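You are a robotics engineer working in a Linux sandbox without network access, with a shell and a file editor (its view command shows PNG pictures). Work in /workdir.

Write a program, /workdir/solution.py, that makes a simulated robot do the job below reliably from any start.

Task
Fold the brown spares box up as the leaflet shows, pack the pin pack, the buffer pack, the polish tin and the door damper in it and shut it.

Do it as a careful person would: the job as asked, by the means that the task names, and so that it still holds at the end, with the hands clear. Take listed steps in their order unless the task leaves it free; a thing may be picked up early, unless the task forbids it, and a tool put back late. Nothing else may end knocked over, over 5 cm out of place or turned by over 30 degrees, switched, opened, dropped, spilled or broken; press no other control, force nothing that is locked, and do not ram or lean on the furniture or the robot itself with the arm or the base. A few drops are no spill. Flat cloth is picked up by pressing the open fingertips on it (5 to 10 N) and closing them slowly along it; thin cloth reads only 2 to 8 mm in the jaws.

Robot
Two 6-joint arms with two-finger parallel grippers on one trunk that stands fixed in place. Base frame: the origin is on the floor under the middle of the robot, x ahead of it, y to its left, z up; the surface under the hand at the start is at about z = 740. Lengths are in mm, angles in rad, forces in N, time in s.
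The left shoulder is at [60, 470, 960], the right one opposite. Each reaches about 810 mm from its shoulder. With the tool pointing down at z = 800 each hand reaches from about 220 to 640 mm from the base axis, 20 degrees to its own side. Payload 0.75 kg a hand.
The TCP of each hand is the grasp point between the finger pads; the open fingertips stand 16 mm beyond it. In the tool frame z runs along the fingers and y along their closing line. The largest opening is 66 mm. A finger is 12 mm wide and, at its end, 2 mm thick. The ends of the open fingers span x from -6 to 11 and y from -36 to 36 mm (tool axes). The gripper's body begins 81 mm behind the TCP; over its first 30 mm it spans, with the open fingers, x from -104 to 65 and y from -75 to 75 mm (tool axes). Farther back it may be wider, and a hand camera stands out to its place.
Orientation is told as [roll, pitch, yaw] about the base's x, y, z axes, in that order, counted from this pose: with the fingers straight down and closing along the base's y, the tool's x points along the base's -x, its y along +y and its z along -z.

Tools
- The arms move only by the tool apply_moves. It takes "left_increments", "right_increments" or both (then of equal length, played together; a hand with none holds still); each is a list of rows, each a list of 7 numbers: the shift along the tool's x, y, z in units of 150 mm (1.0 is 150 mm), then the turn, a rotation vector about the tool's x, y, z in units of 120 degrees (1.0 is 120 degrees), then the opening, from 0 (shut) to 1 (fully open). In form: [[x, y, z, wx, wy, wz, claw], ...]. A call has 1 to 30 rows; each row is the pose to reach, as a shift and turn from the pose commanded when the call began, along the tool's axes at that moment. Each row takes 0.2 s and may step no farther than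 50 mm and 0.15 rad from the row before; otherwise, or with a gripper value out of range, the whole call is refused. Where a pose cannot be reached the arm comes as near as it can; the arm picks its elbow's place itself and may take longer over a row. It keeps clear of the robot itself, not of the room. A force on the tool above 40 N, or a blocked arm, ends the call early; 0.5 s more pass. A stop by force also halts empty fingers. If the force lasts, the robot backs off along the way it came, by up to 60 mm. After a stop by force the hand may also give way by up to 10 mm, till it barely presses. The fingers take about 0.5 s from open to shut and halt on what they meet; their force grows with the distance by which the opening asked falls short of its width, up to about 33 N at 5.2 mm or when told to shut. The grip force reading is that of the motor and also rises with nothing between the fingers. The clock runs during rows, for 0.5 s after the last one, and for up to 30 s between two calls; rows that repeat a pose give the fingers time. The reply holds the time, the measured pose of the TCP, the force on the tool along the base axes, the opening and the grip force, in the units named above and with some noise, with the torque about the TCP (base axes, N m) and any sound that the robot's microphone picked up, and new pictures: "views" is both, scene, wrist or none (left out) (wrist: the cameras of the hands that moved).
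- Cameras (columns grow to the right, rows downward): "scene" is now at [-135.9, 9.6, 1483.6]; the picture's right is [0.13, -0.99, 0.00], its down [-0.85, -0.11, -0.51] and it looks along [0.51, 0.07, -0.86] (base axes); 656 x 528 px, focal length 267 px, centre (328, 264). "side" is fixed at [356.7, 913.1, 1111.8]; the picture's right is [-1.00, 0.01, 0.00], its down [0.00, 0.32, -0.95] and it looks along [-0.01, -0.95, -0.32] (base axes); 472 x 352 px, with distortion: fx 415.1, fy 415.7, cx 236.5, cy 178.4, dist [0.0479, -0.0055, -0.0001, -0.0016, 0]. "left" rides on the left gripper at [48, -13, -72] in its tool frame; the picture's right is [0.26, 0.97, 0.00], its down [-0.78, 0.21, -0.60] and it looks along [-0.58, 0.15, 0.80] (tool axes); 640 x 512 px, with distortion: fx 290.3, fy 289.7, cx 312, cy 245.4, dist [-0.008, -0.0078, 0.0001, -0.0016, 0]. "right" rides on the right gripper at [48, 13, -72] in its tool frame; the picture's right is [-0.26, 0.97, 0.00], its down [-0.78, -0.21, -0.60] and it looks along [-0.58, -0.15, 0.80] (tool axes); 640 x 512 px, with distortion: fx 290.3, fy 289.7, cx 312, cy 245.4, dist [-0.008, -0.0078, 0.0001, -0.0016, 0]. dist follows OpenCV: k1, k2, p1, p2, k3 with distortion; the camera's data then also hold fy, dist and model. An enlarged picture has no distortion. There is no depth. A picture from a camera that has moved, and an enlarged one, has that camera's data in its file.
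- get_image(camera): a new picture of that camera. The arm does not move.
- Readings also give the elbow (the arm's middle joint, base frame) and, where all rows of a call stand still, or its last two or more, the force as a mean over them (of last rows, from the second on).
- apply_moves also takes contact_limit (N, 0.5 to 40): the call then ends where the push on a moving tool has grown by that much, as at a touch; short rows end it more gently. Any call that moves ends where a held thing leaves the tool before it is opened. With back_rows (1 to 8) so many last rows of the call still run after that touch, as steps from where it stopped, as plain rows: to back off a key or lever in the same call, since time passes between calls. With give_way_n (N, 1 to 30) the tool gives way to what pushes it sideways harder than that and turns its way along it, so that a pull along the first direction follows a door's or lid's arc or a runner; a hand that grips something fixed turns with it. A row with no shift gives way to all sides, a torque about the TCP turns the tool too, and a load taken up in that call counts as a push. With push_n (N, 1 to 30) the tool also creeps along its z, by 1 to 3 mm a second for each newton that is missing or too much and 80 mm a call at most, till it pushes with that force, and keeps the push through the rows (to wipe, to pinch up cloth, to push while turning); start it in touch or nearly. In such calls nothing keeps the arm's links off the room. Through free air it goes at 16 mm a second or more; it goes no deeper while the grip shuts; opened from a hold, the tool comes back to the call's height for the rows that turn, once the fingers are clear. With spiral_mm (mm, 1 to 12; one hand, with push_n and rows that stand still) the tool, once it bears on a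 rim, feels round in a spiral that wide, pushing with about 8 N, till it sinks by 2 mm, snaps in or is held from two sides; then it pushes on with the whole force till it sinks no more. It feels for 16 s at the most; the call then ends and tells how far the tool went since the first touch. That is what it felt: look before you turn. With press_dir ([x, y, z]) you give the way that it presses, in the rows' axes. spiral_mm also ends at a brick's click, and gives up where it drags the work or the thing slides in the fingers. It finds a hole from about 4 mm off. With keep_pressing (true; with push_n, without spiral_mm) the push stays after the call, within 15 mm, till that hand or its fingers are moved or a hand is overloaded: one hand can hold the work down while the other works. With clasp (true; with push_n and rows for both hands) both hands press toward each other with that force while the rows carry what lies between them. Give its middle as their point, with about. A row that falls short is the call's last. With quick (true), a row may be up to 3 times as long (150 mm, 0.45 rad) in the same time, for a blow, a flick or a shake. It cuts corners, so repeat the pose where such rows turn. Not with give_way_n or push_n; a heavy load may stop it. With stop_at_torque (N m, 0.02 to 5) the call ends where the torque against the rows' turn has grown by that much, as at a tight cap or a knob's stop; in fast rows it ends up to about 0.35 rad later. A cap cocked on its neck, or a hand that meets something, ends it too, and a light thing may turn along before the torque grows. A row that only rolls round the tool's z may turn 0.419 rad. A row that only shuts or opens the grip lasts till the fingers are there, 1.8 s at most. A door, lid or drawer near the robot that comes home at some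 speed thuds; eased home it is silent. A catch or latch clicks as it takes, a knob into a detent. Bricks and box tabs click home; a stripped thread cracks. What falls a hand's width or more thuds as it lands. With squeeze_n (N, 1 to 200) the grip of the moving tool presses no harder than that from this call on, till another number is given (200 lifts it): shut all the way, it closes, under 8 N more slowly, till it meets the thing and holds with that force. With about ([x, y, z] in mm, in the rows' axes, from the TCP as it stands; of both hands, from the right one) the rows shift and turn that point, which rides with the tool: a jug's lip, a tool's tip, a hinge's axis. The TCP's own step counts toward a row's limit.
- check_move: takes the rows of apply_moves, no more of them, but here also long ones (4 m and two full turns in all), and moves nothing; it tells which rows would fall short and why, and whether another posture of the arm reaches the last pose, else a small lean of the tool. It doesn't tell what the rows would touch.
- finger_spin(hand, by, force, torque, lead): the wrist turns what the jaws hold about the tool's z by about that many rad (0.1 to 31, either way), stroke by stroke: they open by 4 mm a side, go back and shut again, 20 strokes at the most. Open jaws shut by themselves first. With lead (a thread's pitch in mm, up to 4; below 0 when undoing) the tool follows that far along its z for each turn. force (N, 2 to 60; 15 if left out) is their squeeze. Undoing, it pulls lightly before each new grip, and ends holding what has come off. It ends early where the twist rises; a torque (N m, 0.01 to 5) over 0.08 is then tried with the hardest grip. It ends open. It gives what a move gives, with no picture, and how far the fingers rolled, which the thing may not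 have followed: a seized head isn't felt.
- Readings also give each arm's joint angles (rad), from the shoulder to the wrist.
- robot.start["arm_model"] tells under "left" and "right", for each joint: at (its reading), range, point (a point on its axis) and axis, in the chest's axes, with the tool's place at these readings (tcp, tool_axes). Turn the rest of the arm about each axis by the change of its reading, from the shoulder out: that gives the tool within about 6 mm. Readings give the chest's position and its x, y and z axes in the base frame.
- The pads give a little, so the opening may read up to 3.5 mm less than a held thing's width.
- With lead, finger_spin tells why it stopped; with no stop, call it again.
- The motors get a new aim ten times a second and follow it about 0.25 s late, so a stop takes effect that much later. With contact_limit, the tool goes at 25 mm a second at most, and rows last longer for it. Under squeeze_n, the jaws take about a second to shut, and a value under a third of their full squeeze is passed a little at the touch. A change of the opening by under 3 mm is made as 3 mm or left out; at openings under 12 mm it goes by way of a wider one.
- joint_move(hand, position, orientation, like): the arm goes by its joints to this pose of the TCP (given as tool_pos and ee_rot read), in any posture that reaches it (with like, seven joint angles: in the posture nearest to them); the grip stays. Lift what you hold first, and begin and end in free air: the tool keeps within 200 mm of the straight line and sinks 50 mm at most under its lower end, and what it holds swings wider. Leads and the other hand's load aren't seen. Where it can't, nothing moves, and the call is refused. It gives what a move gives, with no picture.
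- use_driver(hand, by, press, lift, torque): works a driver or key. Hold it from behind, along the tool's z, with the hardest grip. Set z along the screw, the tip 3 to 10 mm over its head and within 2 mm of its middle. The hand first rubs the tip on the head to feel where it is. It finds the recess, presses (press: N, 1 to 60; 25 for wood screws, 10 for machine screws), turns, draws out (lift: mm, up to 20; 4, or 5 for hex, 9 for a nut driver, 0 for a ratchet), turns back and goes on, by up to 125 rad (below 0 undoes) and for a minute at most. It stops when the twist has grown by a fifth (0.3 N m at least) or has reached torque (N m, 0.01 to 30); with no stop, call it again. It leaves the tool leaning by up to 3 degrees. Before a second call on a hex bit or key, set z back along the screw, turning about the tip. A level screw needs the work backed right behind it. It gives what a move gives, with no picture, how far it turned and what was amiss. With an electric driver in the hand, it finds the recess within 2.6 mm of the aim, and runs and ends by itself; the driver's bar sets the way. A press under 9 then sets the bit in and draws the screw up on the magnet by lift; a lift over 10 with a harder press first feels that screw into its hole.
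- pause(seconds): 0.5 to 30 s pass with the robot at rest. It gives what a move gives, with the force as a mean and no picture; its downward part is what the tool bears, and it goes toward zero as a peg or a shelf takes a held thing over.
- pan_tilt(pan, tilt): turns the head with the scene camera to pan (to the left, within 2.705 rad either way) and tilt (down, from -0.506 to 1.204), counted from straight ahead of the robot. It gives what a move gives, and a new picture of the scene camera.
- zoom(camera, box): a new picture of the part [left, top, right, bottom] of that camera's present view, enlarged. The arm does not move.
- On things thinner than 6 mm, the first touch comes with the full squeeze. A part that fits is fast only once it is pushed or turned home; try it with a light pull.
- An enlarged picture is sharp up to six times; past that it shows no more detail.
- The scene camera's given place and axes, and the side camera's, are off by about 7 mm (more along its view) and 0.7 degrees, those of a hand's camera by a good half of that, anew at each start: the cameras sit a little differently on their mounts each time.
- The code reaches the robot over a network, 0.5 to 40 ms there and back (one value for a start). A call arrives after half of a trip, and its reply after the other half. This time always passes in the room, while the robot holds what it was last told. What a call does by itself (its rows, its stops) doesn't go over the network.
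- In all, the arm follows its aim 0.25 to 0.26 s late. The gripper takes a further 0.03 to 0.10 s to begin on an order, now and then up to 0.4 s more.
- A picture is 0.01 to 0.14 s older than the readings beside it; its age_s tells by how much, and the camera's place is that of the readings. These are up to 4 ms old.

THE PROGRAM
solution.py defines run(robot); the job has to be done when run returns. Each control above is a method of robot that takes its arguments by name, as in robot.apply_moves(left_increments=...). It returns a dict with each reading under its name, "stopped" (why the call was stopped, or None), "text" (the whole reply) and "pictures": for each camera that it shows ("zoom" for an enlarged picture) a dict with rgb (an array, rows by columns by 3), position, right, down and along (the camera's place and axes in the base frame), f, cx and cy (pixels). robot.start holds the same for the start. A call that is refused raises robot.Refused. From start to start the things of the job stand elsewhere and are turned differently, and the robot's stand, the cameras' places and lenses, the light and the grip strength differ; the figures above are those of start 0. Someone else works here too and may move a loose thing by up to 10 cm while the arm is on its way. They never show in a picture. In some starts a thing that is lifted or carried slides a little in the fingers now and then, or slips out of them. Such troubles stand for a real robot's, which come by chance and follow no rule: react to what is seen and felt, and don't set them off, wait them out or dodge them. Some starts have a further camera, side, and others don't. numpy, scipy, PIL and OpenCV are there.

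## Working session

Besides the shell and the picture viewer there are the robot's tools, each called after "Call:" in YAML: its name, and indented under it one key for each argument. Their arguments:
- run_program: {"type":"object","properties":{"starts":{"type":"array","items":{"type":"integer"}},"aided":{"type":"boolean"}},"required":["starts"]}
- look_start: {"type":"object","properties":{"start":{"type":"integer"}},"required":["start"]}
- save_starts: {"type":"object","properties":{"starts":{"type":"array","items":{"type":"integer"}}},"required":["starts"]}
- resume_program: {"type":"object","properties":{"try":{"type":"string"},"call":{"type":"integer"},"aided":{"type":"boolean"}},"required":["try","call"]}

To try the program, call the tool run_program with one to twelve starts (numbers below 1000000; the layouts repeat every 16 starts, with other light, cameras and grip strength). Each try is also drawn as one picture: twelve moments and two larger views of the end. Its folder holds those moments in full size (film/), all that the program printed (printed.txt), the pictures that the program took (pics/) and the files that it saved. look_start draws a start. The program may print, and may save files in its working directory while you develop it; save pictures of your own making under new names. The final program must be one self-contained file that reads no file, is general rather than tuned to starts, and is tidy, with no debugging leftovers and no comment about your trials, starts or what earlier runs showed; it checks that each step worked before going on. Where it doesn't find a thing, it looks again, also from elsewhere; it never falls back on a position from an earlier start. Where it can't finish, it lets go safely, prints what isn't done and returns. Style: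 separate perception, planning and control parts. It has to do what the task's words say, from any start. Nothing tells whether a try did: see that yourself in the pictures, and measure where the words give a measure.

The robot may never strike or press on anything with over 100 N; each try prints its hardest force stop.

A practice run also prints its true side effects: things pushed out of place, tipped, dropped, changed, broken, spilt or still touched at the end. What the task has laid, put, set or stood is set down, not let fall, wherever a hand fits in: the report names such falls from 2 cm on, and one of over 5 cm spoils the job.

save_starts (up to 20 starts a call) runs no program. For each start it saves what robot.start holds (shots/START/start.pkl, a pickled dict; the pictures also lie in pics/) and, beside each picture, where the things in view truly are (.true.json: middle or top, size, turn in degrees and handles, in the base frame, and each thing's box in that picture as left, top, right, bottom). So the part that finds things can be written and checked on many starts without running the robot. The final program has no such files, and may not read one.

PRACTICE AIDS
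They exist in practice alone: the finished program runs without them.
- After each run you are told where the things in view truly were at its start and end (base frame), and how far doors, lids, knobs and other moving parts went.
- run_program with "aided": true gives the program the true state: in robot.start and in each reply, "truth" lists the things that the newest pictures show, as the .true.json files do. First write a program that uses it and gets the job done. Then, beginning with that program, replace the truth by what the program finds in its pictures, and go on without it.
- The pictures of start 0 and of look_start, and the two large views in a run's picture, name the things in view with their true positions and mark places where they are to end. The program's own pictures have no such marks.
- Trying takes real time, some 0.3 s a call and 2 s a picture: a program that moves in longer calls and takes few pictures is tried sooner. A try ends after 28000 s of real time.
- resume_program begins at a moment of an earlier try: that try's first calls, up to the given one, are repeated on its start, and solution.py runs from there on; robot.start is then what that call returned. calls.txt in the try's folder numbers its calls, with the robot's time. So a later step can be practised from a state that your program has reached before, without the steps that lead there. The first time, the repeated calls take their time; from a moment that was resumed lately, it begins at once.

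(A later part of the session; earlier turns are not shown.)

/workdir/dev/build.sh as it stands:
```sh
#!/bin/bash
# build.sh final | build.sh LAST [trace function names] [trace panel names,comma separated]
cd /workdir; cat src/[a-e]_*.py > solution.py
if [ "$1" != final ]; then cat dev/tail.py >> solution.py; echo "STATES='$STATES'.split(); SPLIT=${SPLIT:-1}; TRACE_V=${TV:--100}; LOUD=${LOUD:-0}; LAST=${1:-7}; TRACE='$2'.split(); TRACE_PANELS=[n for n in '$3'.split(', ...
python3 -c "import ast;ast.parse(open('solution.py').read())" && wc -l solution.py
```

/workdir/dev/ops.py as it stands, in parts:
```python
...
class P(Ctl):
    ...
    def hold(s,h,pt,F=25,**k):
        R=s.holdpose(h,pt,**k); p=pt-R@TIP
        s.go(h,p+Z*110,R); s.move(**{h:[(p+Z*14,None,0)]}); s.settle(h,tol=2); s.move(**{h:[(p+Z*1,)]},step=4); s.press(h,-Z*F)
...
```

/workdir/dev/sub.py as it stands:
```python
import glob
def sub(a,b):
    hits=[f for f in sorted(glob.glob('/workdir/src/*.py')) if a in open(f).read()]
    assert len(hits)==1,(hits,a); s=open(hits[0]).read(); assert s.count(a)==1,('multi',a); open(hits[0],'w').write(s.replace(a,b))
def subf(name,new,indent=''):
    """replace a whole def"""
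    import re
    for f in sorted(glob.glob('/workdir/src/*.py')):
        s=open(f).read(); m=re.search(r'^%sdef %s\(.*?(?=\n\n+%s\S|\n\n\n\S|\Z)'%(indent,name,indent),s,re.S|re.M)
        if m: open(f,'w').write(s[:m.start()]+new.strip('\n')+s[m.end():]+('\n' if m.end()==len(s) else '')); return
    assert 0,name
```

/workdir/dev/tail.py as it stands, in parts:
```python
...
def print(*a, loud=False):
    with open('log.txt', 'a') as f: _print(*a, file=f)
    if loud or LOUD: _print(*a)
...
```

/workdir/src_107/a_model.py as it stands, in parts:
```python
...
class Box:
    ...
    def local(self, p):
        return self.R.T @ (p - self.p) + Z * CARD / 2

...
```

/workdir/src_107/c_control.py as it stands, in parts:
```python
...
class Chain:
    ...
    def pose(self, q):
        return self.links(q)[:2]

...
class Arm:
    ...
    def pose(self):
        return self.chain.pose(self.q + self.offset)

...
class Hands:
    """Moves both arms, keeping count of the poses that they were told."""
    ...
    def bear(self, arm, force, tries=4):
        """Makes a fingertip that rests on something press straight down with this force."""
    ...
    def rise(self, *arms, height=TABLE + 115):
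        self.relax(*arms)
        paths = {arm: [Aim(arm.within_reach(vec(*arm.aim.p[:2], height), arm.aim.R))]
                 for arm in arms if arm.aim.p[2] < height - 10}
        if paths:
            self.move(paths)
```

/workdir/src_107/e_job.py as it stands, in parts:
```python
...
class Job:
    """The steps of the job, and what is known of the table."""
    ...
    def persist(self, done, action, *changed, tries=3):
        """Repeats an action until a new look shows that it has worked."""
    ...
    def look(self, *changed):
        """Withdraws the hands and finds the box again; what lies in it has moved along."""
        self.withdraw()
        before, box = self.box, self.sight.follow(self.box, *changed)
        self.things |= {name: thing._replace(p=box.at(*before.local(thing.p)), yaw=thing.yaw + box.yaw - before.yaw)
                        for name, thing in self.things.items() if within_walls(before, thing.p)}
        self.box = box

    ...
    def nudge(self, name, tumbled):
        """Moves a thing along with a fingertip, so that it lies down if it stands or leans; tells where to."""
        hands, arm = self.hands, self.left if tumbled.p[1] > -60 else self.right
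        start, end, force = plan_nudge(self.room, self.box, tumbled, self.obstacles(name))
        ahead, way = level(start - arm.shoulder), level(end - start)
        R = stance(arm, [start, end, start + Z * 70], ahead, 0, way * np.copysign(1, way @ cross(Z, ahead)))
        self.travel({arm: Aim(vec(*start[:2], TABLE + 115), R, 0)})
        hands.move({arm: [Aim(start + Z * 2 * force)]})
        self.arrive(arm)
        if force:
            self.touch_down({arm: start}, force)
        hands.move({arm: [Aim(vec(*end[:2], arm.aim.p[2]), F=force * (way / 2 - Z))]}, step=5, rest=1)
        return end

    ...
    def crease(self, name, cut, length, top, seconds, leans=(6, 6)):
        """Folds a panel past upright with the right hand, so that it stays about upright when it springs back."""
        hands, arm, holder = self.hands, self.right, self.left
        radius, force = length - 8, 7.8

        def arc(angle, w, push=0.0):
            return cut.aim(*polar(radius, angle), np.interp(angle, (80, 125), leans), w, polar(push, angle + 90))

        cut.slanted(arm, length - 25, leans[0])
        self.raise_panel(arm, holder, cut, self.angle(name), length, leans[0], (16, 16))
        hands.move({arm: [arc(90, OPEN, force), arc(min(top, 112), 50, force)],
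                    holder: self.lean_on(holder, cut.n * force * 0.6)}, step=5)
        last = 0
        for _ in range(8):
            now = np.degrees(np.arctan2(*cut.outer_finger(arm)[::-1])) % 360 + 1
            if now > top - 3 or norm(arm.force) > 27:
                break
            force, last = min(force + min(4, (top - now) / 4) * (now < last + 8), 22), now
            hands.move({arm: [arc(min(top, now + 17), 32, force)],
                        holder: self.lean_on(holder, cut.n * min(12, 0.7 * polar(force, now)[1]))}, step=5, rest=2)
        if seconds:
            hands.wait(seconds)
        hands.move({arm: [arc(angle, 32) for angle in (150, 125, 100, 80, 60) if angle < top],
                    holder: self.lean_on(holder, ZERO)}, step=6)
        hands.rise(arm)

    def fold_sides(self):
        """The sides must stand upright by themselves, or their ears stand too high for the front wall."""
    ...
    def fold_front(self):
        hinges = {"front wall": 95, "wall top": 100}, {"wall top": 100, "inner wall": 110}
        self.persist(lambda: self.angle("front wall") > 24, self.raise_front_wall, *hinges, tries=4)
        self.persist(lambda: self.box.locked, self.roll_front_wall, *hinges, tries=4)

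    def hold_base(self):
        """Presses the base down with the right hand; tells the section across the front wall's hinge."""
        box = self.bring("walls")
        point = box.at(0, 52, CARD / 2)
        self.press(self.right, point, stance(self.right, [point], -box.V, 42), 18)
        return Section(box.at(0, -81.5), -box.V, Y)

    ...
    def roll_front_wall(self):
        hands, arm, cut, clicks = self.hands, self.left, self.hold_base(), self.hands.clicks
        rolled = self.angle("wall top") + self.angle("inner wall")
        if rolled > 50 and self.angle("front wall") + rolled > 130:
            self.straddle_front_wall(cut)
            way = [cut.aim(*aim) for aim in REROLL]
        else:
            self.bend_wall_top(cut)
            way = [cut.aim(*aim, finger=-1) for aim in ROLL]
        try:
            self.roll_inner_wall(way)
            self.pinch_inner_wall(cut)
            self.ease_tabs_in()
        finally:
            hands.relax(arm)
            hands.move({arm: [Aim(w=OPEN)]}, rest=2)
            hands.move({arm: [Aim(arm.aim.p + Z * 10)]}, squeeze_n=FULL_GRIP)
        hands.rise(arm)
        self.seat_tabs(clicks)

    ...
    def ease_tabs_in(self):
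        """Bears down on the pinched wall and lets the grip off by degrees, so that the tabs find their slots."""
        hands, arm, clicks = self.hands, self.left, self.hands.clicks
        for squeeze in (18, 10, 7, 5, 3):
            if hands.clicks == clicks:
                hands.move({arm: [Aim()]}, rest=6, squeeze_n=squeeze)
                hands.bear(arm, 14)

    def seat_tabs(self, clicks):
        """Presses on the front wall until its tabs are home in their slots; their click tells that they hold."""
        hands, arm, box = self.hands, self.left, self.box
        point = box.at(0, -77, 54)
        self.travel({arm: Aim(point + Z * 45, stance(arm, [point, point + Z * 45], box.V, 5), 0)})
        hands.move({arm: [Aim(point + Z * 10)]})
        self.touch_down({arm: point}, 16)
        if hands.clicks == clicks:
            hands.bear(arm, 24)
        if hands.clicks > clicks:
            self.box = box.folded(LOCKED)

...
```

```bash
cd /workdir && cat dev/tail.py; cat dev/hook_roll.py; ls state | grep 232
```

```text
# ================= debug tail
import os, pickle, sys, time as _time, traceback
np.set_printoptions(precision=1, suppress=True, linewidth=200)
_print = print
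def print(*a, loud=False):
    with open('log.txt', 'a') as f: _print(*a, file=f)
    if loud or LOUD: _print(*a)
TOLD = []
class Spy:
    def __init__(s, robot):
        s._r = robot; s.n = 0; s.start = robot.start; s.Refused = robot.Refused; s.truth = {}; s.fresh = {}; s.last = robot.start; s.note(robot.start)
    def note(s, r):
        if r.get('truth') and r.get('pictures'):
            s.fresh = {t['name'].replace('brown spares box ', '').replace('right', 'near').replace('left', 'far').replace('lid wing', 'wing').replace('lid flap', 'flap'): t for t in r['truth']}
            s.truth.update(s.fresh)
    def __getattr__(s, k):
        f = getattr(s._r, k)
        def call(**a):
            r = f(**a); s.n += 1; s.last = {**s.last, **r}; s.note(r)
            for line in r['text'].splitlines():
                if any(w in line for w in ('heard', 'short by', 'stopped')): print('   #%d' % s.n, line[:170])
            return r
        return call
SHORT = {n: ''.join(w[0] for w in n.split()) if ' ' in n else n[:2] for n in PANELS}
SHORT.update({'near wing': 'nwg', 'far wing': 'fwg', 'front wall': 'FW', 'back wall': 'BW', 'wall top': 'top', 'inner wall': 'IW'})
def _state(spy, box):
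    t = spy.truth.get('brown spares box'); out = '(%d,%d,%.0f)' % (*box.p[:2], box.yaw % 360)
    if t: out += ' err(%d,%d,%.0f%s)' % (*(box.p[:2] - t['centre'][:2]), wrap(box.yaw - t['yaw']), ' TILT%d' % t['tilt'] if t['tilt'] > 1 else '')
    for n, a in box.angles.items():
        g = spy.fresh.get(n, {}).get('now')
        if 'tab' not in n and (abs(a) > 4 or abs(g or 0) > 4) and not (n in LOCKED and a == LOCKED[n] and abs(a - (g or a)) < 8):
            out += ' %s %.0f' % (SHORT[n], a) + ('' if g is None or abs(g - a) < 2.5 else '/%.0f' % g)
    return out
def _wrap(cls, name, after=None, before=None):
    f = getattr(cls, name)
    def g(self, *a, **k):
        if before: before(self, *a, **k)
        try: r = f(self, *a, **k)
        except Trouble as e:
            if not getattr(e, 'told', 0):
                e.told = 1; fr = [x for x in traceback.extract_tb(e.__traceback__) if x.name not in ('g', 'play', 'move')]
                print('   #%d TROUBLE' % SPY.n, str(e)[:90], '@', ' '.join('%s:%d' % (x.name, x.lineno) for x in fr), loud=len(TOLD) < 6); TOLD.append(1)
                if len(TOLD) > 25: raise SystemError('too many troubles')
            raise
        if after: after(self, r, *a, **k)
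        return r
    setattr(cls, name, g)
def _follow(self, r, box, *changed):
    if changed: print('   #%d see' % SPY.n, _state(SPY, r))
    if self.place: pickle.dump((SPY.last['pictures']['zoom'], self.place, (box.p, box.R, box.angles), changed, SPY.fresh), open('follow%04d.pkl' % SPY.n, 'wb'))
_wrap(Sight, 'follow', _follow)
STATE = '/workdir/state'
def _key(r): return '%s_%.1f' % (os.getcwd().split('start')[-1], r['time'])
def _nearest(r):
    s = os.getcwd().split('start')[-1] + '_'
    for f in STATES:
        if f.startswith(s): return f + '.pkl'
    return min((f for f in os.listdir(STATE) if f.startswith(s)), key=lambda f: abs(float(f[len(s):-4]) - r['time']))
def _save(job, step):
    os.makedirs(STATE, exist_ok=True)
    pickle.dump(dict(n=SPY.n, step=step, arms=[(a.errors, a.sent, a.claw, tuple(a.aim)) for a in job.hands.both], clicks=job.hands.clicks, over={k: (v if k != 'rgb' else np.zeros(v.shape, np.uint8)[..., :1]) for k, v in job.sight.overview.__dict__.items()}, place=job.sight.place,
        box=(job.box.p, job.box.R, job.box.angles), room=job.room.__dict__, things={n: (t.p, t.yaw) for n, t in job.things.items()}, locked=job.box.locked), open(f'{STATE}/{_key(SPY.last)}.pkl', 'wb'))
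def _load(job):
    d = pickle.load(open(f'{STATE}/{_nearest(SPY.start)}', 'rb')); SPY.n = d['n']
    for a, (e, s, c, aim) in zip(job.hands.both, d['arms']): a.errors, a.sent, a.claw, a.aim = e, s, c, Aim(*aim)
    job.hands.clicks = d['clicks']; job.hands.adrift = False; job.sight.overview = Picture.__new__(Picture); job.sight.overview.__dict__ = d['over']; job.sight.place = d['place']
    job.box = Box(*d['box']); job.room = Room.__new__(Room); job.room.__dict__ = d['room']; job.things = {n: Thing(KINDS[n], *t) for n, t in d['things'].items()}
    if d['locked']: job.box = job.box.folded(LOCKED)
    return d['step']
def _trace(names):
    f = _move
    def g(self, paths, *a, **k):
        fr = sys._getframe(1); L = fr.f_locals
        if fr.f_code.co_name == 'crease' and 'now' in L: L['cut'].__dict__.setdefault('log', []).append('%d@%d' % (L['now'], L['force']))
        if not (fr.f_code.co_name in names and JOB.box): return f(self, paths, *a, **k)
        n = max(map(len, paths.values())) if SPLIT else 1
        for i in range(n):
            f(self, {arm: aims[i:i + 1] for arm, aims in paths.items() if aims[i:]} if SPLIT else paths, *a, **k)
            JOB.sight.zoom([JOB.box.at(0, TRACE_V, 30)]); t = SPY.truth['brown spares box']
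            print('  #%d %s:%d' % (SPY.n, fr.f_code.co_name[:9], fr.f_lineno), *['%s %.0f' % (SHORT[n], SPY.fresh[n]['now']) for n in TRACE_PANELS if n in SPY.fresh], '|', *['%s(%d %d %d) F(%d %d %d) w%.0f' % (a.name[0], *JOB.box.local(a.pose()[0]), *(JOB.box.R.T @ a.force), a.width) for a in paths], '|', *np.int32(t['centre'][:2]), int(t['yaw']) % 360, *(['T%d' % t['tilt']] if t['tilt'] > 1 else []))
    Hands.move = g
for _n in ('take_bearings', 'fold_side', 'fold_ear', 'raise_front_wall', 'roll_front_wall', 'raise_back_wall', 'pack_one', 'fold_flap', 'fold_wing', 'shut_lid', 'drag', 'tow', 'set_aside', 'withdraw', 'convey', 'nudge', 'recover'):
    _wrap(Job, _n)
_wrap(Job, 'drag', before=lambda s, g: print('   #%d drag (%d,%d,%.0f)->(%d,%d)' % (SPY.n, *s.box.p[:2], s.box.yaw % 360, *g.p[:2])))
_wrap(Job, 'tow', before=lambda s, g: print('   #%d tow (%d,%d,%.0f)->(%d,%d)' % (SPY.n, *s.box.p[:2], s.box.yaw % 360, *g.p[:2])))
_wrap(Job, 'carry', before=lambda s, arm, name, take, lay, place: print('   #%d carry %s %s (%d,%d)->(%d,%d) tilt %.0f roll %.0f' % (SPY.n, arm.name[0], name, *s.things[name].p[:2], *place.p[:2], np.degrees(np.arccos(-take[2, 2])), np.degrees(np.arcsin(take[2, 1])))))
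def _seen(s, r, name, near):
    t = SPY.truth.get(name, {}); print('   #%d inspect' % SPY.n, name, r.p, 'L', r.R[:, 0], 'T', r.R[:, 2], 'flat' if r.flat else 'TUMBLED', '| truth', t.get('centre'), t.get('yaw'), t.get('tilt'), loud=True)
_wrap(Job, 'inspect', after=_seen)
def _mark(job, *a):
    if job.box is not None and MARKS: job.hands.wait(0.5); _save(job, STEP); print('   mark', SPY.n, *a)
for _n in ('fold_side', 'fold_ear', 'fold_flap', 'fold_wing', 'shut_lid', 'roll_front_wall'):
    _wrap(Job, _n, before=_mark)
MARKS = True
def _all(job):
    got = {}
    if not SPY.truth: return ''
    for v in (-110, 0, 110, 260):
        job.sight.zoom([job.box.at(0, v)]); got.update(SPY.fresh)
    return ' '.join('%s %.0f' % (SHORT[n], got[n]['now']) for n in PANELS if n in got and abs(got[n].get('now', 0)) > 3) + ' | ' + ' '.join('%s(%d,%d,%d%s)' % (n[:3], *job.box.local(vec(*got[n]['centre'])), ' T%d' % got[n]['tilt'] if got[n]['tilt'] > 5 else '') for n in KINDS if n in got and job.box.locked)
_move = Hands.move
def _crease(self, paths, *a, **k):
    fr = sys._getframe(1); L = fr.f_locals
    if fr.f_code.co_name == 'crease' and 'now' in L: L['cut'].__dict__.setdefault('log', []).append('%d@%d' % (L['now'], L['force']))
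    _move(self, paths, *a, **k)
Hands.move = _crease
_wrap(Job, 'crease', after=lambda s, r, name, cut, *a, **k: print('      crease', name, *getattr(cut, 'log', [])))
def run(robot):
    global SPY, JOB, STEP
    SPY = Spy(robot); JOB = job = Job(SPY); first = _load(job) if robot.start['time'] > 0 else 0
    if TRACE: _trace(TRACE)
    STEP = first; START = int(os.getcwd().split('start')[-1]); exec(HOOK, globals(), locals())
    for k, (name, step) in list(enumerate(job.steps()))[first:LAST + 1]:
        if k and 'left_joint angles' in SPY.last: _save(job, k)
        STEP = k; print('STEP', k, name, 'call', SPY.n, 't %.0f' % SPY.last['time'])
        try: step()
        except Exception as e:
            if not isinstance(e, Trouble): print(traceback.format_exc())
            print('FAILED', k, e, loud=True); job.withdraw(); break
        if k == 0: print('   edge', job.room.edge, 'depth', [int(job.room.depth(y)) for y in (150, 0, -150, -300)], _state(SPY, job.box))
        if k in (2, 3, 6): print('   truth', _all(job))
        job.hands.wait(0.5)
    else:
        if LAST < 7: _save(job, LAST + 1)
        print('END call', SPY.n, 't %.0f' % SPY.last['time'], _all(job), loud=True)
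_wrap(Job, 'nudge', after=lambda s, r, name, t: print('   #%d nudged to' % SPY.n, r, 'tip', s.left.pose()[0], 'F', s.left.force, loud=True))
def _once(self): 
    self.roll_front_wall(); self.look({"front wall": 95, "wall top": 100}, {"wall top": 100, "inner wall": 110})
Job.fold_front = _once
def _bear(self, arm, force, tries=4, b=Hands.bear):
    b(self, arm, force, tries)
    if arm.name == "left":
        JOB.sight.zoom([JOB.box.at(0, -80, 30)])
        print("   bear", force, *["%s %.0f" % (SHORT[n], SPY.fresh[n]["now"]) for n in TRACE_PANELS if n in SPY.fresh], np.int32(JOB.box.local(arm.pose()[0])), np.int32(JOB.box.R.T @ arm.force))
Hands.bear = _bear
232_120.5.pkl
232_121.5.pkl
232_303.5.pkl
232_348.0.pkl
232_439.8.pkl
232_440.9.pkl
232_477.5.pkl
232_513.0.pkl
232_595.9.pkl
232_633.1.pkl
232_704.8.pkl
232_773.6.pkl
232_850.1.pkl
232_929.1.pkl
```

```bash
cd /workdir && cat > dev/hook_force.py <<'EOF'
def _once(self):
    try: self.roll_front_wall()
    finally: self.look({"front wall": 95, "wall top": 100}, {"wall top": 100, "inner wall": 110})
Job.fold_front = _once
def _play(self, scripts, rest=0, p=Hands.play, **o):
    fr = sys._getframe(1)
    while fr.f_code.co_name in ('move', '_crease', 'g', 'settle', 'bear', 'relax'): who = fr.f_code.co_name; fr = fr.f_back
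    try: p(self, scripts, rest, **o)
    finally:
        print('  #%d %s:%d' % (SPY.n, fr.f_code.co_name[:10], fr.f_lineno), *['%s%s(%d %d %d) F(%d %d %d) w%.0f' % (a.name[0], '*' if a in scripts else '', *JOB.box.local(a.pose()[0]), *(JOB.box.R.T @ a.force), a.width) for a in self.both], loud=True)
Hands.play = _play
EOF
STATES="232_704.8" HOOK="$(cat dev/hook_force.py)" dev/build.sh 3
```

```text
2252 solution.py
```

Call:
resume_program:
  try: "108_start232"
  call: 409

```text
start 232: the program ran to its end; ended at 779 s after 45 calls; force stops 0; side effects: none; picture: runs/109_start232/film.png
truly, at the start (base frame, mm): brown spares box middle [430.0, -203.0, 741.0], turned -177.0 degrees; pin pack middle [457.0, 81.0, 750.0], turned 163.0 degrees; brown spares box inside top [430.0, -205.0, 743.0], turned -177.0 degrees; buffer pack middle [469.0, 182.0, 749.0], turned -78.0 degrees; polish tin middle [637.0, -112.0, 749.0], turned 63.0 degrees; door damper middle [536.0, 138.0, 748.0], turned 78.0 degrees; brown spares box right side middle [308.0, -210.0, 741.0], turned to 0.0 degrees (shut 90.0, open 0.0); brown spares box right back ear middle [314.0, -316.0, 741.0], turned to 0.0 degrees (shut 90.0, open 0.0); brown spares box right front ear middle [302.0, -102.0, 741.0], turned to -0.0 degrees (shut 90.0, open 0.0); brown spares box front wall middle [424.0, -96.0, 741.0], turned to -0.0 degrees (shut 90.0, open 0.0); brown spares box back wall middle [436.0, -310.0, 741.0], turned to -0.0 degrees (shut 90.0, open 0.0); brown spares box wall top middle [423.0, -67.0, 741.0], turned to -0.0 degrees (shut 90.0, open 0.0); brown spares box inner wall middle [421.0, -39.0, 741.0], turned to -0.0 degrees (shut 90.0, open 0.0);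 brown spares box left side middle [552.0, -196.0, 741.0], turned to 0.0 degrees (shut 90.0, open 0.0); brown spares box left back ear middle [558.0, -303.0, 741.0], turned to 0.0 degrees (shut 90.0, open 0.0); brown spares box left front ear middle [546.0, -89.0, 741.0], turned to -0.0 degrees (shut 90.0, open 0.0)
truly, at the end (base frame, mm): brown spares box middle [402.0, -61.0, 742.0], turned -179.0 degrees; pin pack middle [375.0, 214.0, 750.0], turned 141.0 degrees; brown spares box inside top [402.0, -63.0, 743.0], turned -179.0 degrees; buffer pack middle [454.0, 268.0, 749.0], turned -27.0 degrees; polish tin middle [637.0, -112.0, 749.0], turned 63.0 degrees; door damper middle [549.0, 219.0, 748.0], turned 153.0 degrees; brown spares box lid flap middle [407.0, -368.0, 742.0], turned to 0.0 degrees (shut 90.0, open 0.0); brown spares box right lid wing middle [294.0, -275.0, 742.0], turned to 0.1 degrees (shut 90.0, open 0.0); brown spares box lid middle [406.0, -270.0, 741.0], turned to -0.0 degrees (shut 90.0, open 0.0); brown spares box left lid wing middle [517.0, -272.0, 742.0], turned to 0.1 degrees (shut 90.0, open 0.0); brown spares box back wall middle [404.0, -168.0, 742.0], turned to -0.0 degrees (shut 90.0, open 0.0); brown spares box right back ear middle [336.0, -139.0, 767.0], turned to 92.4 degrees (shut 90.0, open 0.0); brown spares box left back ear middle [472.0, -137.0, 768.0], turned to 92.2 degrees (shut 90.0, open 0.0)
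truly, parts that move: brown spares box right side turns from 90 (shut) to 0 (open) degrees: 0 at the start, 0 to 154.5 on the way, 90 at the end; brown spares box right back ear turns from 90 (shut) to 0 (open) degrees: 0 at the start, -57.8 to 158.5 on the way, 92.4 at the end; brown spares box right front ear turns from 90 (shut) to 0 (open) degrees: -0 at the start, -57.8 to 148.5 on the way, 89.6 at the end; brown spares box front wall turns from 90 (shut) to 0 (open) degrees: -0 at the start, -0 to 90.6 on the way, 89.5 at the end; brown spares box back wall turns from 90 (shut) to 0 (open) degrees: -0 at the start, -0.3 to 0.5 on the way, -0 at the end; brown spares box wall top turns from 90 (shut) to 0 (open) degrees: -0 at the start, -0.1 to 98.2 on the way, 84.7 at the end; brown spares box inner wall turns from 90 (shut) to 0 (open) degrees: -0 at the start, -1.6 to 109.2 on the way, 94.5 at the end; brown spares box left side turns from 90 (shut) to 0 (open) degrees: 0 at the start, 0 to 146.9 on the way, 88.9 at the end

  #419 bend_wall_:1829 l*(-1 -191 46) F(-1 1 0) w30 r(-1 50 5) F(4 4 20) w0
  #420 bend_wall_:1831 l*(0 -108 82) F(2 -5 0) w60 r(-2 49 6) F(3 4 21) w0
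  #421 bend_wall_:1833 l*(1 -77 68) F(2 -7 2) w56 r(-2 49 6) F(1 3 20) w0
  #422 roll_inner:1849 l*(0 -64 53) F(0 -2 4) w54 r(-2 49 6) F(0 2 19) w0
  #423 roll_inner:1849 l*(0 -64 41) F(2 -4 3) w54 r(-2 49 6) F(2 2 20) w0
  #424 roll_inner:1849 l*(0 -66 32) F(2 -4 5) w51 r(-2 49 6) F(0 2 20) w0
  #425 roll_inner:1849 l*(1 -69 21) F(3 -3 5) w48 r(-2 49 6) F(1 2 20) w0
  #426 roll_inner:1849 l*(0 -72 13) F(4 -4 4) w42 r(-2 49 6) F(0 2 19) w0
  #427 roll_inner:1849 l*(0 -75 8) F(4 -2 3) w37 r(-2 49 6) F(1 1 20) w0
  #428 roll_inner:1849 l*(0 -72 6) F(0 2 3) w32 r(-2 49 6) F(1 1 19) w0
  #429 pinch_inne:1859 l*(0 -73 8) F(-5 11 0) w24 r(-2 48 7) F(1 0 17) w0
  #430 pinch_inne:1859 l*(0 -76 9) F(-2 6 0) w20 r(-2 48 7) F(0 0 19) w0
  #431 pinch_inne:1859 l*(0 -81 8) F(-2 3 -5) w8 r(-2 48 7) F(1 1 19) w0
  #432 ease_tabs_:1873 l*(0 -81 9) F(4 -9 -4) w8 r(-2 48 7) F(1 5 21) w0
  #433 ease_tabs_:1874 l*(0 -81 8) F(2 -7 2) w8 r(-3 49 6) F(1 2 18) w0
  #434 ease_tabs_:1874 l*(-1 -80 8) F(-1 1 17) w8 r(-3 49 6) F(0 0 16) w0
  #435 ease_tabs_:1874 l*(-1 -80 8) F(-1 3 13) w8 r(-3 49 6) F(1 2 18) w0
  #436 ease_tabs_:1873 l*(0 -80 8) F(-1 3 11) w9 r(-3 49 6) F(0 2 19) w0
  #437 ease_tabs_:1873 l*(0 -81 6) F(-1 4 9) w9 r(-3 49 6) F(1 2 19) w0
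  #438 ease_tabs_:1874 l*(0 -80 3) F(0 0 11) w9 r(-2 49 6) F(0 2 19) w0
  #439 roll_front:1818 l*(0 -81 2) F(1 -2 -3) w9 r(-2 49 6) F(3 3 21) w0
  #440 roll_front:1819 l*(-1 -82 3) F(0 1 0) w66 r(-2 49 6) F(2 3 21) w0
  #441 roll_front:1820 l*(0 -80 12) F(-1 4 -2) w66 r(-2 49 6) F(2 3 20) w0
  #442 rise:987 l*(1 -80 114) F(0 0 -2) w66 r(-2 49 6) F(1 3 20) w0
  #443 travel:1370 l*(0 -75 99) F(-4 7 0) w0 r(-2 49 6) F(1 4 21) w0
  #444 seat_tabs:1881 l*(0 -76 62) F(0 1 0) w0 r(-2 49 6) F(1 2 20) w0
  #445 touch_down:1417 l*(0 -75 54) F(4 -4 12) w0 r(-2 49 6) F(0 1 17) w0
  #446 touch_down:1419 l*(0 -75 54) F(-2 3 20) w0 r(-2 49 6) F(0 1 18) w0
  #447 touch_down:1419 l*(0 -75 54) F(3 -4 9) w0 r(-2 49 6) F(1 2 20) w0
  #448 touch_down:1419 l*(0 -76 53) F(0 0 20) w0 r(-2 49 6) F(1 2 18) w0
  #449 touch_down:1419 l*(0 -76 53) F(1 -2 12) w0 r(-2 49 6) F(2 3 20) w0
  #450 park:1386 l*(0 -75 54) F(0 1 2) w0 r*(-3 49 7) F(0 0 1) w0
  #451 rise:987 l*(0 -75 115) F(0 0 -2) w0 r*(-1 49 113) F(1 0 -2) w0
  #452 travel:1370 l*(59 -533 260) F(0 1 -2) w0 r*(75 406 259) F(0 0 -2) w0
END call 454 t 779
```

```bash
cd /workdir && PYTHONPATH=dev python3 - <<'EOF'
from sub import *
sub('''        self.persist(lambda: self.box.locked, self.roll_front_wall, *hinges, tries=4)
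''','''        self.hands.clicks = 0
        self.persist(lambda: self.box.locked, self.lock_front_wall, *hinges, tries=5)

    def lock_front_wall(self):
        """The click of the tabs tells that they hold; once it has been heard, the wall is only pressed home."""
        if not self.hands.clicks:
            self.roll_front_wall()
        self.seat_tabs()
''')
sub('''        hands, arm, cut, clicks = self.hands, self.left, self.hold_base(), self.hands.clicks
''','''        hands, arm, cut = self.hands, self.left, self.hold_base()
''')
sub('''        hands.rise(arm)
        self.seat_tabs(clicks)
''','''        hands.rise(arm)
''')
sub('''        hands, arm, clicks = self.hands, self.left, self.hands.clicks
        for squeeze in (18, 10, 7, 5, 3):
            if hands.clicks == clicks:
''','''        hands, arm = self.hands, self.left
        for squeeze in (18, 10, 7, 5, 3):
            if not hands.clicks:
''')
sub('''    def seat_tabs(self, clicks):
        """Presses on the front wall until its tabs are home in their slots; their click tells that they hold."""
''','''    def seat_tabs(self):
        """Presses on the front wall until its tabs are home in their slots."""
''')
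sub('''        if hands.clicks == clicks:
            hands.bear(arm, 24)
        if hands.clicks > clicks:
''','''        if not hands.clicks:
            hands.bear(arm, 24)
        if hands.clicks:
''')
EOF
sed -n 482,592p src/e_job.py
cat > dev/hook_lock.py <<'EOF'
def _rest(self):
    self.persist(lambda: self.box.locked, self.lock_front_wall, {"front wall": 95, "wall top": 100}, {"wall top": 100, "inner wall": 110}, tries=5)
Job.fold_front = _rest
EOF
STATES="232_773.6" HOOK="$(cat dev/hook_lock.py)" dev/build.sh 7
```

```text
    def fold_front(self):
        hinges = {"front wall": 95, "wall top": 100}, {"wall top": 100, "inner wall": 110}
        self.persist(lambda: self.angle("front wall") > 24, self.raise_front_wall, *hinges, tries=4)
        self.hands.clicks = 0
        self.persist(lambda: self.box.locked, self.lock_front_wall, *hinges, tries=5)

    def lock_front_wall(self):
        """The click of the tabs tells that they hold; once it has been heard, the wall is only pressed home."""
        if not self.hands.clicks:
            self.roll_front_wall()
        self.seat_tabs()

    def hold_base(self):
        """Presses the base down with the right hand; tells the section across the front wall's hinge."""
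        box = self.bring("walls")
        point = box.at(0, 52, CARD / 2)
        self.press(self.right, point, stance(self.right, [point], -box.V, 42), 18)
        return Section(box.at(0, -81.5), -box.V, Y)

    def raise_front_wall(self):
        hands, arm, holder, cut = self.hands, self.left, self.right, self.hold_base()
        self.raise_panel(arm, holder, cut, self.angle("front wall"), 107, 12, (14, 10))
        hands.move({arm: [cut.aim(8, 91, 12, push=(-4, 0))]}, step=5, rest=5)
        hands.move({arm: [cut.aim(100, 85, 12)], holder: self.lean_on(holder, ZERO)})

    def roll_front_wall(self):
        hands, arm, cut = self.hands, self.left, self.hold_base()
        rolled = self.angle("wall top") + self.angle("inner wall")
        if rolled > 50 and self.angle("front wall") + rolled > 130:
            self.straddle_front_wall(cut)
            way = [cut.aim(*aim) for aim in REROLL]
        else:
            self.bend_wall_top(cut)
            way = [cut.aim(*aim, finger=-1) for aim in ROLL]
        try:
            self.roll_inner_wall(way)
            self.pinch_inner_wall(cut)
            self.ease_tabs_in()
        finally:
            hands.relax(arm)
            hands.move({arm: [Aim(w=OPEN)]}, rest=2)
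            hands.move({arm: [Aim(arm.aim.p + Z * 10)]}, squeeze_n=FULL_GRIP)
        hands.rise(arm)

    def bend_wall_top(self, cut):
        """Pushes the inner wall's edge until the front wall meets the ears and its top bends over them."""
        hands, arm = self.hands, self.left
        d, z = cut.place(self.box.on("inner wall", 0, -188.5))
        self.travel({arm: cut.aim(d + 22, 125, 23, 30, finger=-1)})
        hands.move({arm: [cut.aim(d + 22, z - 24, 23, 30, finger=-1)]})
        hands.settle(arm, within=2)
        hands.move({arm: [cut.aim(d - 10, z - 12, 23, 40, (-2, 2), -1),
                          *(cut.aim(*aim, finger=-1) for aim in UPRIGHT)]}, step=6)
        hands.move({arm: [cut.aim(*aim, finger=-1) for aim in BEND]}, step=4)

    def straddle_front_wall(self, cut):
        """Sets a partly rolled wall upright with the outer finger; one that still stands may spring back any time."""
        hands, arm = self.hands, self.left
        first = min(self.angle("front wall"), 50) - 15
        self.travel({arm: cut.aim(polar(46, first)[0] + 8, 110, 45, 54)})
        hands.move({arm: [cut.aim(*polar(46, first) + (8, 0), 45, 54)]})
        hands.settle(arm, within=2)
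        hands.move({arm: [cut.aim(*polar(43, angle) + 1, 45, 50, (-3, 1)) for angle in np.linspace(first, 85, 4)]},
                   step=4)

    def roll_inner_wall(self, way):
        """Rolls the inner wall over the ears; that it comes off a finger on the way does no harm."""
        for aim in way:
            with suppress(Slip):
                self.hands.move({self.left: [aim]}, step=4, rest=1)
            if norm(self.left.force) > 32:
                raise Trouble("the inner wall sticks")

    def pinch_inner_wall(self, cut):
        """Pinches the inner wall to the front wall, lifting it a little, so that its tabs slide over the base."""
        hands, arm = self.hands, self.left
        for _ in range(3):
            z = cut.place(arm.pose()[0])[1]
            for squeeze, pull, lift in PINCH:
                hands.move({arm: [cut.aim(-4, z + lift, 0, 0, (pull, 0))]}, rest=6, squeeze_n=squeeze)
                if arm.width < 14:
                    return
            hands.relax(arm)
            hands.move({arm: [Aim(w=34)]}, rest=2)
            arm.rebase()
            hands.move({arm: [cut.aim(-25, 4, 0, 34, (2, 0), -1)]}, step=4, rest=1)
        raise Trouble("the inner wall does not close")

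    def ease_tabs_in(self):
        """Bears down on the pinched wall and lets the grip off by degrees, so that the tabs find their slots."""
        hands, arm = self.hands, self.left
        for squeeze in (18, 10, 7, 5, 3):
            if not hands.clicks:
                hands.move({arm: [Aim()]}, rest=6, squeeze_n=squeeze)
                hands.bear(arm, 14)

    def seat_tabs(self):
        """Presses on the front wall until its tabs are home in their slots."""
        hands, arm, box = self.hands, self.left, self.box
        point = box.at(0, -77, 54)
        self.travel({arm: Aim(point + Z * 45, stance(arm, [point, point + Z * 45], box.V, 5), 0)})
        hands.move({arm: [Aim(point + Z * 10)]})
        self.touch_down({arm: point}, 16)
        if not hands.clicks:
            hands.bear(arm, 24)
        if hands.clicks:
            self.box = box.folded(LOCKED)

    def fold_back(self):
        self.persist(lambda: self.angle("back wall") > 14, self.raise_back_wall, {"back wall": 90, "lid": 60})

2250 solution.py
```

Call:
resume_program:
  try: "108_start232"
  call: 444

```text
start 232: the program ran to its end; ended at 1366 s after 346 calls; force stops 1, the hardest at 40 N; side effects: none; picture: runs/110_start232/film.png
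truly, at the start (base frame, mm): brown spares box middle [430.0, -203.0, 741.0], turned -177.0 degrees; pin pack middle [457.0, 81.0, 750.0], turned 163.0 degrees; brown spares box inside top [430.0, -205.0, 743.0], turned -177.0 degrees; buffer pack middle [469.0, 182.0, 749.0], turned -78.0 degrees; polish tin middle [637.0, -112.0, 749.0], turned 63.0 degrees; door damper middle [536.0, 138.0, 748.0], turned 78.0 degrees; brown spares box right side middle [308.0, -210.0, 741.0], turned to 0.0 degrees (shut 90.0, open 0.0); brown spares box right back ear middle [314.0, -316.0, 741.0], turned to 0.0 degrees (shut 90.0, open 0.0); brown spares box right front ear middle [302.0, -102.0, 741.0], turned to -0.0 degrees (shut 90.0, open 0.0); brown spares box front wall middle [424.0, -96.0, 741.0], turned to -0.0 degrees (shut 90.0, open 0.0); brown spares box back wall middle [436.0, -310.0, 741.0], turned to -0.0 degrees (shut 90.0, open 0.0); brown spares box wall top middle [423.0, -67.0, 741.0], turned to -0.0 degrees (shut 90.0, open 0.0); brown spares box inner wall middle [421.0, -39.0, 741.0], turned to -0.0 degrees (shut 90.0, open 0.0); brown spares box left side middle [552.0, -196.0, 741.0], turned to 0.0 degrees (shut 90.0, open 0.0); brown spares box left back ear middle [558.0, -303.0, 741.0], turned to 0.0 degrees (shut 90.0, open 0.0); brown spares box left front ear middle [546.0, -89.0, 741.0], turned to -0.0 degrees (shut 90.0, open 0.0)
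truly, at the end (base frame, mm): brown spares box middle [389.0, 47.0, 741.0], turned -179.0 degrees; pin pack middle [426.0, 68.0, 753.0], turned 91.0 degrees; brown spares box inside top [389.0, 45.0, 743.0], turned -179.0 degrees; buffer pack middle [352.0, 65.0, 752.0], turned -88.0 degrees; polish tin middle [428.0, 11.0, 752.0], turned 126.0 degrees; door damper middle [348.0, 9.0, 751.0], turned -178.0 degrees; brown spares box wall top middle [387.0, 125.0, 793.0], turned to 83.2 degrees (shut 90.0, open 0.0); brown spares box front wall middle [387.0, 128.0, 767.0], turned to 89.5 degrees (shut 90.0, open 0.0); brown spares box right front ear middle [320.0, 123.0, 767.0], turned to 89.6 degrees (shut 90.0, open 0.0); brown spares box inner wall middle [387.0, 121.0, 768.0], turned to 95.9 degrees (shut 90.0, open 0.0); brown spares box lid flap middle [387.0, 117.0, 766.0], turned to 85.5 degrees (shut 90.0, open 0.0); brown spares box left front ear middle [455.0, 127.0, 767.0], turned to 89.6 degrees (shut 90.0, open 0.0)
truly, parts that move: brown spares box right side turns from 90 (shut) to 0 (open) degrees: 0 at the start, 0 to 90.1 on the way, 90 at the end; brown spares box right back ear turns from 90 (shut) to 0 (open) degrees: 0 at the start, 0 to 92.5 on the way, 89.6 at the end; brown spares box right front ear turns from 90 (shut) to 0 (open) degrees: -0 at the start, -0 to 92.2 on the way, 89.6 at the end; brown spares box front wall turns from 90 (shut) to 0 (open) degrees: -0 at the start, -0 to 90.6 on the way, 89.5 at the end; brown spares box back wall turns from 90 (shut) to 0 (open) degrees: -0 at the start, -0 to 90.5 on the way, 87.7 at the end; brown spares box wall top turns from 90 (shut) to 0 (open) degrees: -0 at the start, -0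 to 98.4 on the way, 83.2 at the end; brown spares box inner wall turns from 90 (shut) to 0 (open) degrees: -0 at the start, -0 to 109.4 on the way, 95.9 at the end; brown spares box left side turns from 90 (shut) to 0 (open) degrees: 0 at the start, 0 to 90.5 on the way, 88.9 at the end
END call 790 t 1366
```

```bash
cd /workdir && rm -rf src_110 && cp -r src src_110 && dev/build.sh final && awk 'length>120' solution.py; python3 -m pyflakes solution.py 2>&1 | head; grep -n "print(\|open(\|pickle\|truth" solution.py
```

```text
2118 solution.py
python3.13: No module named pyflakes
250:    def footprint(self):
1095:def footprint(*boxes):
1101:    swept = footprint(*[between(box, goal, share) for share in np.linspace(0, 1, 12)])
1102:    return (PLAN.distance(swept & ~footprint(box)) < 12) | (PLAN.distance(footprint(goal)) < 28)
1188:    crowd = np.minimum(PLAN.distance(PLAN.cover([other.footprint() for other in others])), 70)
1270:            and all(gap(place.footprint(), other.footprint()) > 2 for other in others)][:1]
1482:        return [other.footprint() for other in self.others(name)] + [self.box.corners(wall) for wall in walls]
1506:                          if (needed & PLAN.cover([thing.footprint()])).any()]
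2112:            print(f"Stopped: {trouble}. Not done: {', '.join(name for name, _ in steps[number:])}.")
2116:                print("The hands could not be taken clear.")
2118:    print("The box is folded, packed and shut.")
```

Call:
run_program:
  starts: [240,241,242,243,244,245,246,247,248,249,250,251]

```text
start 240: the program ran to its end; ended at 1411 s after 813 calls; force stops 0; side effects: none; picture: runs/111_start240/film.png
truly, at the start (base frame, mm): brown spares box middle [424.0, -42.0, 741.0], turned -151.0 degrees; pin pack middle [620.0, 323.0, 750.0], turned -163.0 degrees; brown spares box inside top [425.0, -44.0, 743.0], turned -151.0 degrees; buffer pack middle [471.0, 300.0, 749.0], turned -161.0 degrees; polish tin middle [359.0, 349.0, 749.0], turned -180.0 degrees; door damper middle [298.0, 216.0, 748.0], turned -108.0 degrees; brown spares box right front ear middle [265.0, -7.0, 741.0], turned to -0.0 degrees (shut 90.0, open 0.0); brown spares box right side middle [317.0, -101.0, 741.0], turned to 0.0 degrees (shut 90.0, open 0.0); brown spares box front wall middle [373.0, 52.0, 741.0], turned to -0.0 degrees (shut 90.0, open 0.0); brown spares box wall top middle [359.0, 77.0, 741.0], turned to -0.0 degrees (shut 90.0, open 0.0); brown spares box inner wall middle [345.0, 102.0, 741.0], turned to -0.0 degrees (shut 90.0, open 0.0); brown spares box right back ear middle [368.0, -195.0, 741.0], turned to 0.0 degrees (shut 90.0, open 0.0); brown spares box back wall middle [476.0, -136.0, 741.0], turned to -0.0 degrees (shut 90.0, open 0.0); brown spares box left front ear middle [480.0, 111.0, 741.0], turned to -0.0 degrees (shut 90.0, open 0.0); brown spares box left side middle [531.0, 16.0, 741.0], turned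 to 0.0 degrees (shut 90.0, open 0.0); brown spares box right lid wing middle [428.0, -282.0, 741.0], turned to 0.0 degrees (shut 90.0, open 0.0)
truly, at the end (base frame, mm): brown spares box middle [383.0, 51.0, 741.0], turned -180.0 degrees; pin pack middle [419.0, 75.0, 753.0], turned -90.0 degrees; brown spares box inside top [383.0, 49.0, 743.0], turned -180.0 degrees; buffer pack middle [344.0, 76.0, 752.0], turned -91.0 degrees; polish tin middle [420.0, 9.0, 752.0], turned 105.0 degrees; door damper middle [340.0, 13.0, 751.0], turned -180.0 degrees; brown spares box wall top middle [383.0, 129.0, 793.0], turned to 81.8 degrees (shut 90.0, open 0.0); brown spares box front wall middle [383.0, 132.0, 767.0], turned to 89.5 degrees (shut 90.0, open 0.0); brown spares box right front ear middle [316.0, 129.0, 767.0], turned to 89.6 degrees (shut 90.0, open 0.0); brown spares box inner wall middle [383.0, 125.0, 768.0], turned to 97.4 degrees (shut 90.0, open 0.0); brown spares box lid flap middle [383.0, 121.0, 765.0], turned to 85.0 degrees (shut 90.0, open 0.0); brown spares box left front ear middle [450.0, 129.0, 767.0], turned to 89.6 degrees (shut 90.0, open 0.0)
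truly, parts that move: brown spares box right front ear turns from 90 (shut) to 0 (open) degrees: -0 at the start, -75.4 to 151.1 on the way, 89.6 at the end; brown spares box right side turns from 90 (shut) to 0 (open) degrees: 0 at the start, 0 to 160 on the way, 90.1 at the end; brown spares box front wall turns from 90 (shut) to 0 (open) degrees: -0 at the start, -0 to 90.6 on the way, 89.5 at the end; brown spares box wall top turns from 90 (shut) to 0 (open) degrees: -0 at the start, -0.1 to 97.9 on the way, 81.8 at the end; brown spares box inner wall turns from 90 (shut) to 0 (open) degrees: -0 at the start, -1.6 to 109.2 on the way, 97.4 at the end; brown spares box right back ear turns from 90 (shut) to 0 (open) degrees: 0 at the start, -75.4 to 158.2 on the way, 89.5 at the end; brown spares box back wall turns from 90 (shut) to 0 (open) degrees: -0 at the start, -0.3 to 90.6 on the way, 87.7 at the end; brown spares box left front ear turns from 90 (shut) to 0 (open) degrees: -0 at the start, -72.4 to 145.2 on the way, 89.6 at the end
The box is folded, packed and shut.

start 241: the program ran to its end; ended at 1352 s after 783 calls; force stops 0; side effects: none; picture: runs/111_start241/film.png
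truly, at the start (base frame, mm): brown spares box middle [428.0, -180.0, 741.0], turned 144.0 degrees; pin pack middle [264.0, 53.0, 750.0], turned 93.0 degrees; brown spares box inside top [427.0, -182.0, 743.0], turned 144.0 degrees; buffer pack middle [455.0, 206.0, 749.0], turned -80.0 degrees; polish tin middle [558.0, 123.0, 749.0], turned 39.0 degrees; door damper middle [317.0, 166.0, 748.0], turned -116.0 degrees; brown spares box right side middle [330.0, -108.0, 741.0], turned to 0.0 degrees (shut 90.0, open 0.0); brown spares box right front ear middle [393.0, -22.0, 741.0], turned to -0.0 degrees (shut 90.0, open 0.0); brown spares box right back ear middle [267.0, -195.0, 741.0], turned to 0.0 degrees (shut 90.0, open 0.0); brown spares box front wall middle [492.0, -94.0, 741.0], turned to -0.0 degrees (shut 90.0, open 0.0); brown spares box back wall middle [365.0, -267.0, 741.0], turned to -0.0 degrees (shut 90.0, open 0.0); brown spares box wall top middle [509.0, -70.0, 741.0], turned to -0.0 degrees (shut 90.0, open 0.0); brown spares box inner wall middle [525.0, -48.0, 741.0], turned to -0.0 degrees (shut 90.0, open 0.0); brown spares box right lid wing middle [213.0, -286.0, 741.0], turned to 0.0 degrees (shut 90.0, open 0.0); brown spares box left side middle [527.0, -252.0, 741.0], turned to 0.0 degrees (shut 90.0, open 0.0); brown spares box lid middle [305.0, -350.0, 741.0], turned to 0.0 degrees (shut 90.0, open 0.0)
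truly, at the end (base frame, mm): brown spares box middle [378.0, 53.0, 741.0], turned -180.0 degrees; pin pack middle [417.0, 68.0, 753.0], turned 90.0 degrees; brown spares box inside top [378.0, 51.0, 743.0], turned -180.0 degrees; buffer pack middle [340.0, 77.0, 752.0], turned -90.0 degrees; polish tin middle [415.0, 9.0, 752.0], turned -6.0 degrees; door damper middle [354.0, 15.0, 751.0], turned 0.0 degrees; brown spares box wall top middle [378.0, 131.0, 793.0], turned to 82.8 degrees (shut 90.0, open 0.0); brown spares box front wall middle [378.0, 135.0, 767.0], turned to 89.5 degrees (shut 90.0, open 0.0); brown spares box right front ear middle [310.0, 131.0, 767.0], turned to 89.6 degrees (shut 90.0, open 0.0); brown spares box inner wall middle [378.0, 127.0, 768.0], turned to 96.4 degrees (shut 90.0, open 0.0); brown spares box lid flap middle [378.0, 123.0, 766.0], turned to 85.4 degrees (shut 90.0, open 0.0); brown spares box left front ear middle [445.0, 131.0, 767.0], turned to 89.6 degrees (shut 90.0, open 0.0)
truly, parts that move: brown spares box right side turns from 90 (shut) to 0 (open) degrees: 0 at the start, 0 to 156.7 on the way, 89.9 at the end; brown spares box right front ear turns from 90 (shut) to 0 (open) degrees: -0 at the start, -64.8 to 146.9 on the way, 89.6 at the end; brown spares box right back ear turns from 90 (shut) to 0 (open) degrees: 0 at the start, -64.8 to 155.1 on the way, 89.5 at the end; brown spares box front wall turns from 90 (shut) to 0 (open) degrees: -0 at the start, -0 to 90.5 on the way, 89.5 at the end; brown spares box back wall turns from 90 (shut) to 0 (open) degrees: -0 at the start, -0.4 to 90.6 on the way, 87.7 at the end; brown spares box wall top turns from 90 (shut) to 0 (open) degrees: -0 at the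 start, -0.1 to 97.8 on the way, 82.8 at the end; brown spares box inner wall turns from 90 (shut) to 0 (open) degrees: -0 at the start, -1.5 to 109.4 on the way, 96.4 at the end; brown spares box right lid wing turns from 90 (shut) to 0 (open) degrees: 0 at the start, 0 to 172 on the way, 101.4 at the end
The box is folded, packed and shut.

start 242: the program ran to its end; ended at 1249 s after 736 calls; force stops 0; side effects: none; picture: runs/111_start242/film.png
truly, at the start (base frame, mm): brown spares box middle [350.0, -142.0, 741.0], turned 154.0 degrees; pin pack middle [330.0, 299.0, 750.0], turned -95.0 degrees; brown spares box inside top [349.0, -143.0, 743.0], turned 154.0 degrees; buffer pack middle [385.0, 211.0, 749.0], turned 172.0 degrees; polish tin middle [567.0, 201.0, 749.0], turned -142.0 degrees; door damper middle [501.0, 110.0, 748.0], turned -82.0 degrees; brown spares box right front ear middle [288.0, 9.0, 741.0], turned to -0.0 degrees (shut 90.0, open 0.0); brown spares box right side middle [240.0, -88.0, 741.0], turned to 0.0 degrees (shut 90.0, open 0.0); brown spares box front wall middle [397.0, -45.0, 741.0], turned to -0.0 degrees (shut 90.0, open 0.0); brown spares box wall top middle [410.0, -20.0, 741.0], turned to -0.0 degrees (shut 90.0, open 0.0); brown spares box inner wall middle [422.0, 6.0, 741.0], turned to -0.0 degrees (shut 90.0, open 0.0); brown spares box right back ear middle [193.0, -184.0, 741.0], turned to 0.0 degrees (shut 90.0, open 0.0); brown spares box back wall middle [302.0, -238.0, 741.0], turned to -0.0 degrees (shut 90.0, open 0.0); brown spares box left front ear middle [507.0, -99.0, 741.0], turned to -0.0 degrees (shut 90.0, open 0.0); brown spares box left side middle [459.0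, -196.0, 741.0], turned to 0.0 degrees (shut 90.0, open 0.0); brown spares box right lid wing middle [155.0, -283.0, 741.0], turned to 0.0 degrees (shut 90.0, open 0.0)
truly, at the end (base frame, mm): brown spares box middle [383.0, 50.0, 741.0], turned -179.0 degrees; pin pack middle [421.0, 70.0, 753.0], turned -88.0 degrees; brown spares box inside top [383.0, 48.0, 743.0], turned -179.0 degrees; buffer pack middle [346.0, 75.0, 752.0], turned 91.0 degrees; polish tin middle [422.0, 9.0, 752.0], turned 159.0 degrees; door damper middle [359.0, 13.0, 751.0], turned 1.0 degrees; brown spares box wall top middle [382.0, 129.0, 793.0], turned to 80.4 degrees (shut 90.0, open 0.0); brown spares box front wall middle [382.0, 132.0, 767.0], turned to 89.5 degrees (shut 90.0, open 0.0); brown spares box right front ear middle [315.0, 128.0, 767.0], turned to 89.6 degrees (shut 90.0, open 0.0); brown spares box inner wall middle [382.0, 125.0, 769.0], turned to 98.7 degrees (shut 90.0, open 0.0); brown spares box lid flap middle [382.0, 120.0, 766.0], turned to 85.4 degrees (shut 90.0, open 0.0); brown spares box left front ear middle [449.0, 130.0, 767.0], turned to 89.6 degrees (shut 90.0, open 0.0)
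truly, parts that move: brown spares box right front ear turns from 90 (shut) to 0 (open) degrees: -0 at the start, -69.4 to 148.3 on the way, 89.6 at the end; brown spares box right side turns from 90 (shut) to 0 (open) degrees: 0 at the start, 0 to 158.1 on the way, 90 at the end; brown spares box front wall turns from 90 (shut) to 0 (open) degrees: -0 at the start, -0 to 90.5 on the way, 89.5 at the end; brown spares box wall top turns from 90 (shut) to 0 (open) degrees: -0 at the start, -0.1 to 97.9 on the way, 80.4 at the end; brown spares box inner wall turns from 90 (shut) to 0 (open) degrees: -0 at the start, -1.5 to 109.9 on the way, 98.7 at the end; brown spares box right back ear turns from 90 (shut) to 0 (open) degrees: 0 at the start, -69.3 to 161.2 on the way, 89.8 at the end; brown spares box back wall turns from 90 (shut) to 0 (open) degrees: -0 at the start, -0.5 to 90.5 on the way, 87.7 at the end; brown spares box left front ear turns from 90 (shut) to 0 (open) degrees: -0 at the start, -69 to 146.6 on the way, 89.6 at the end
The box is folded, packed and shut.

start 243: the program ran to its end; ended at 1418 s after 794 calls; force stops 0; side effects: none; picture: runs/111_start243/film.png
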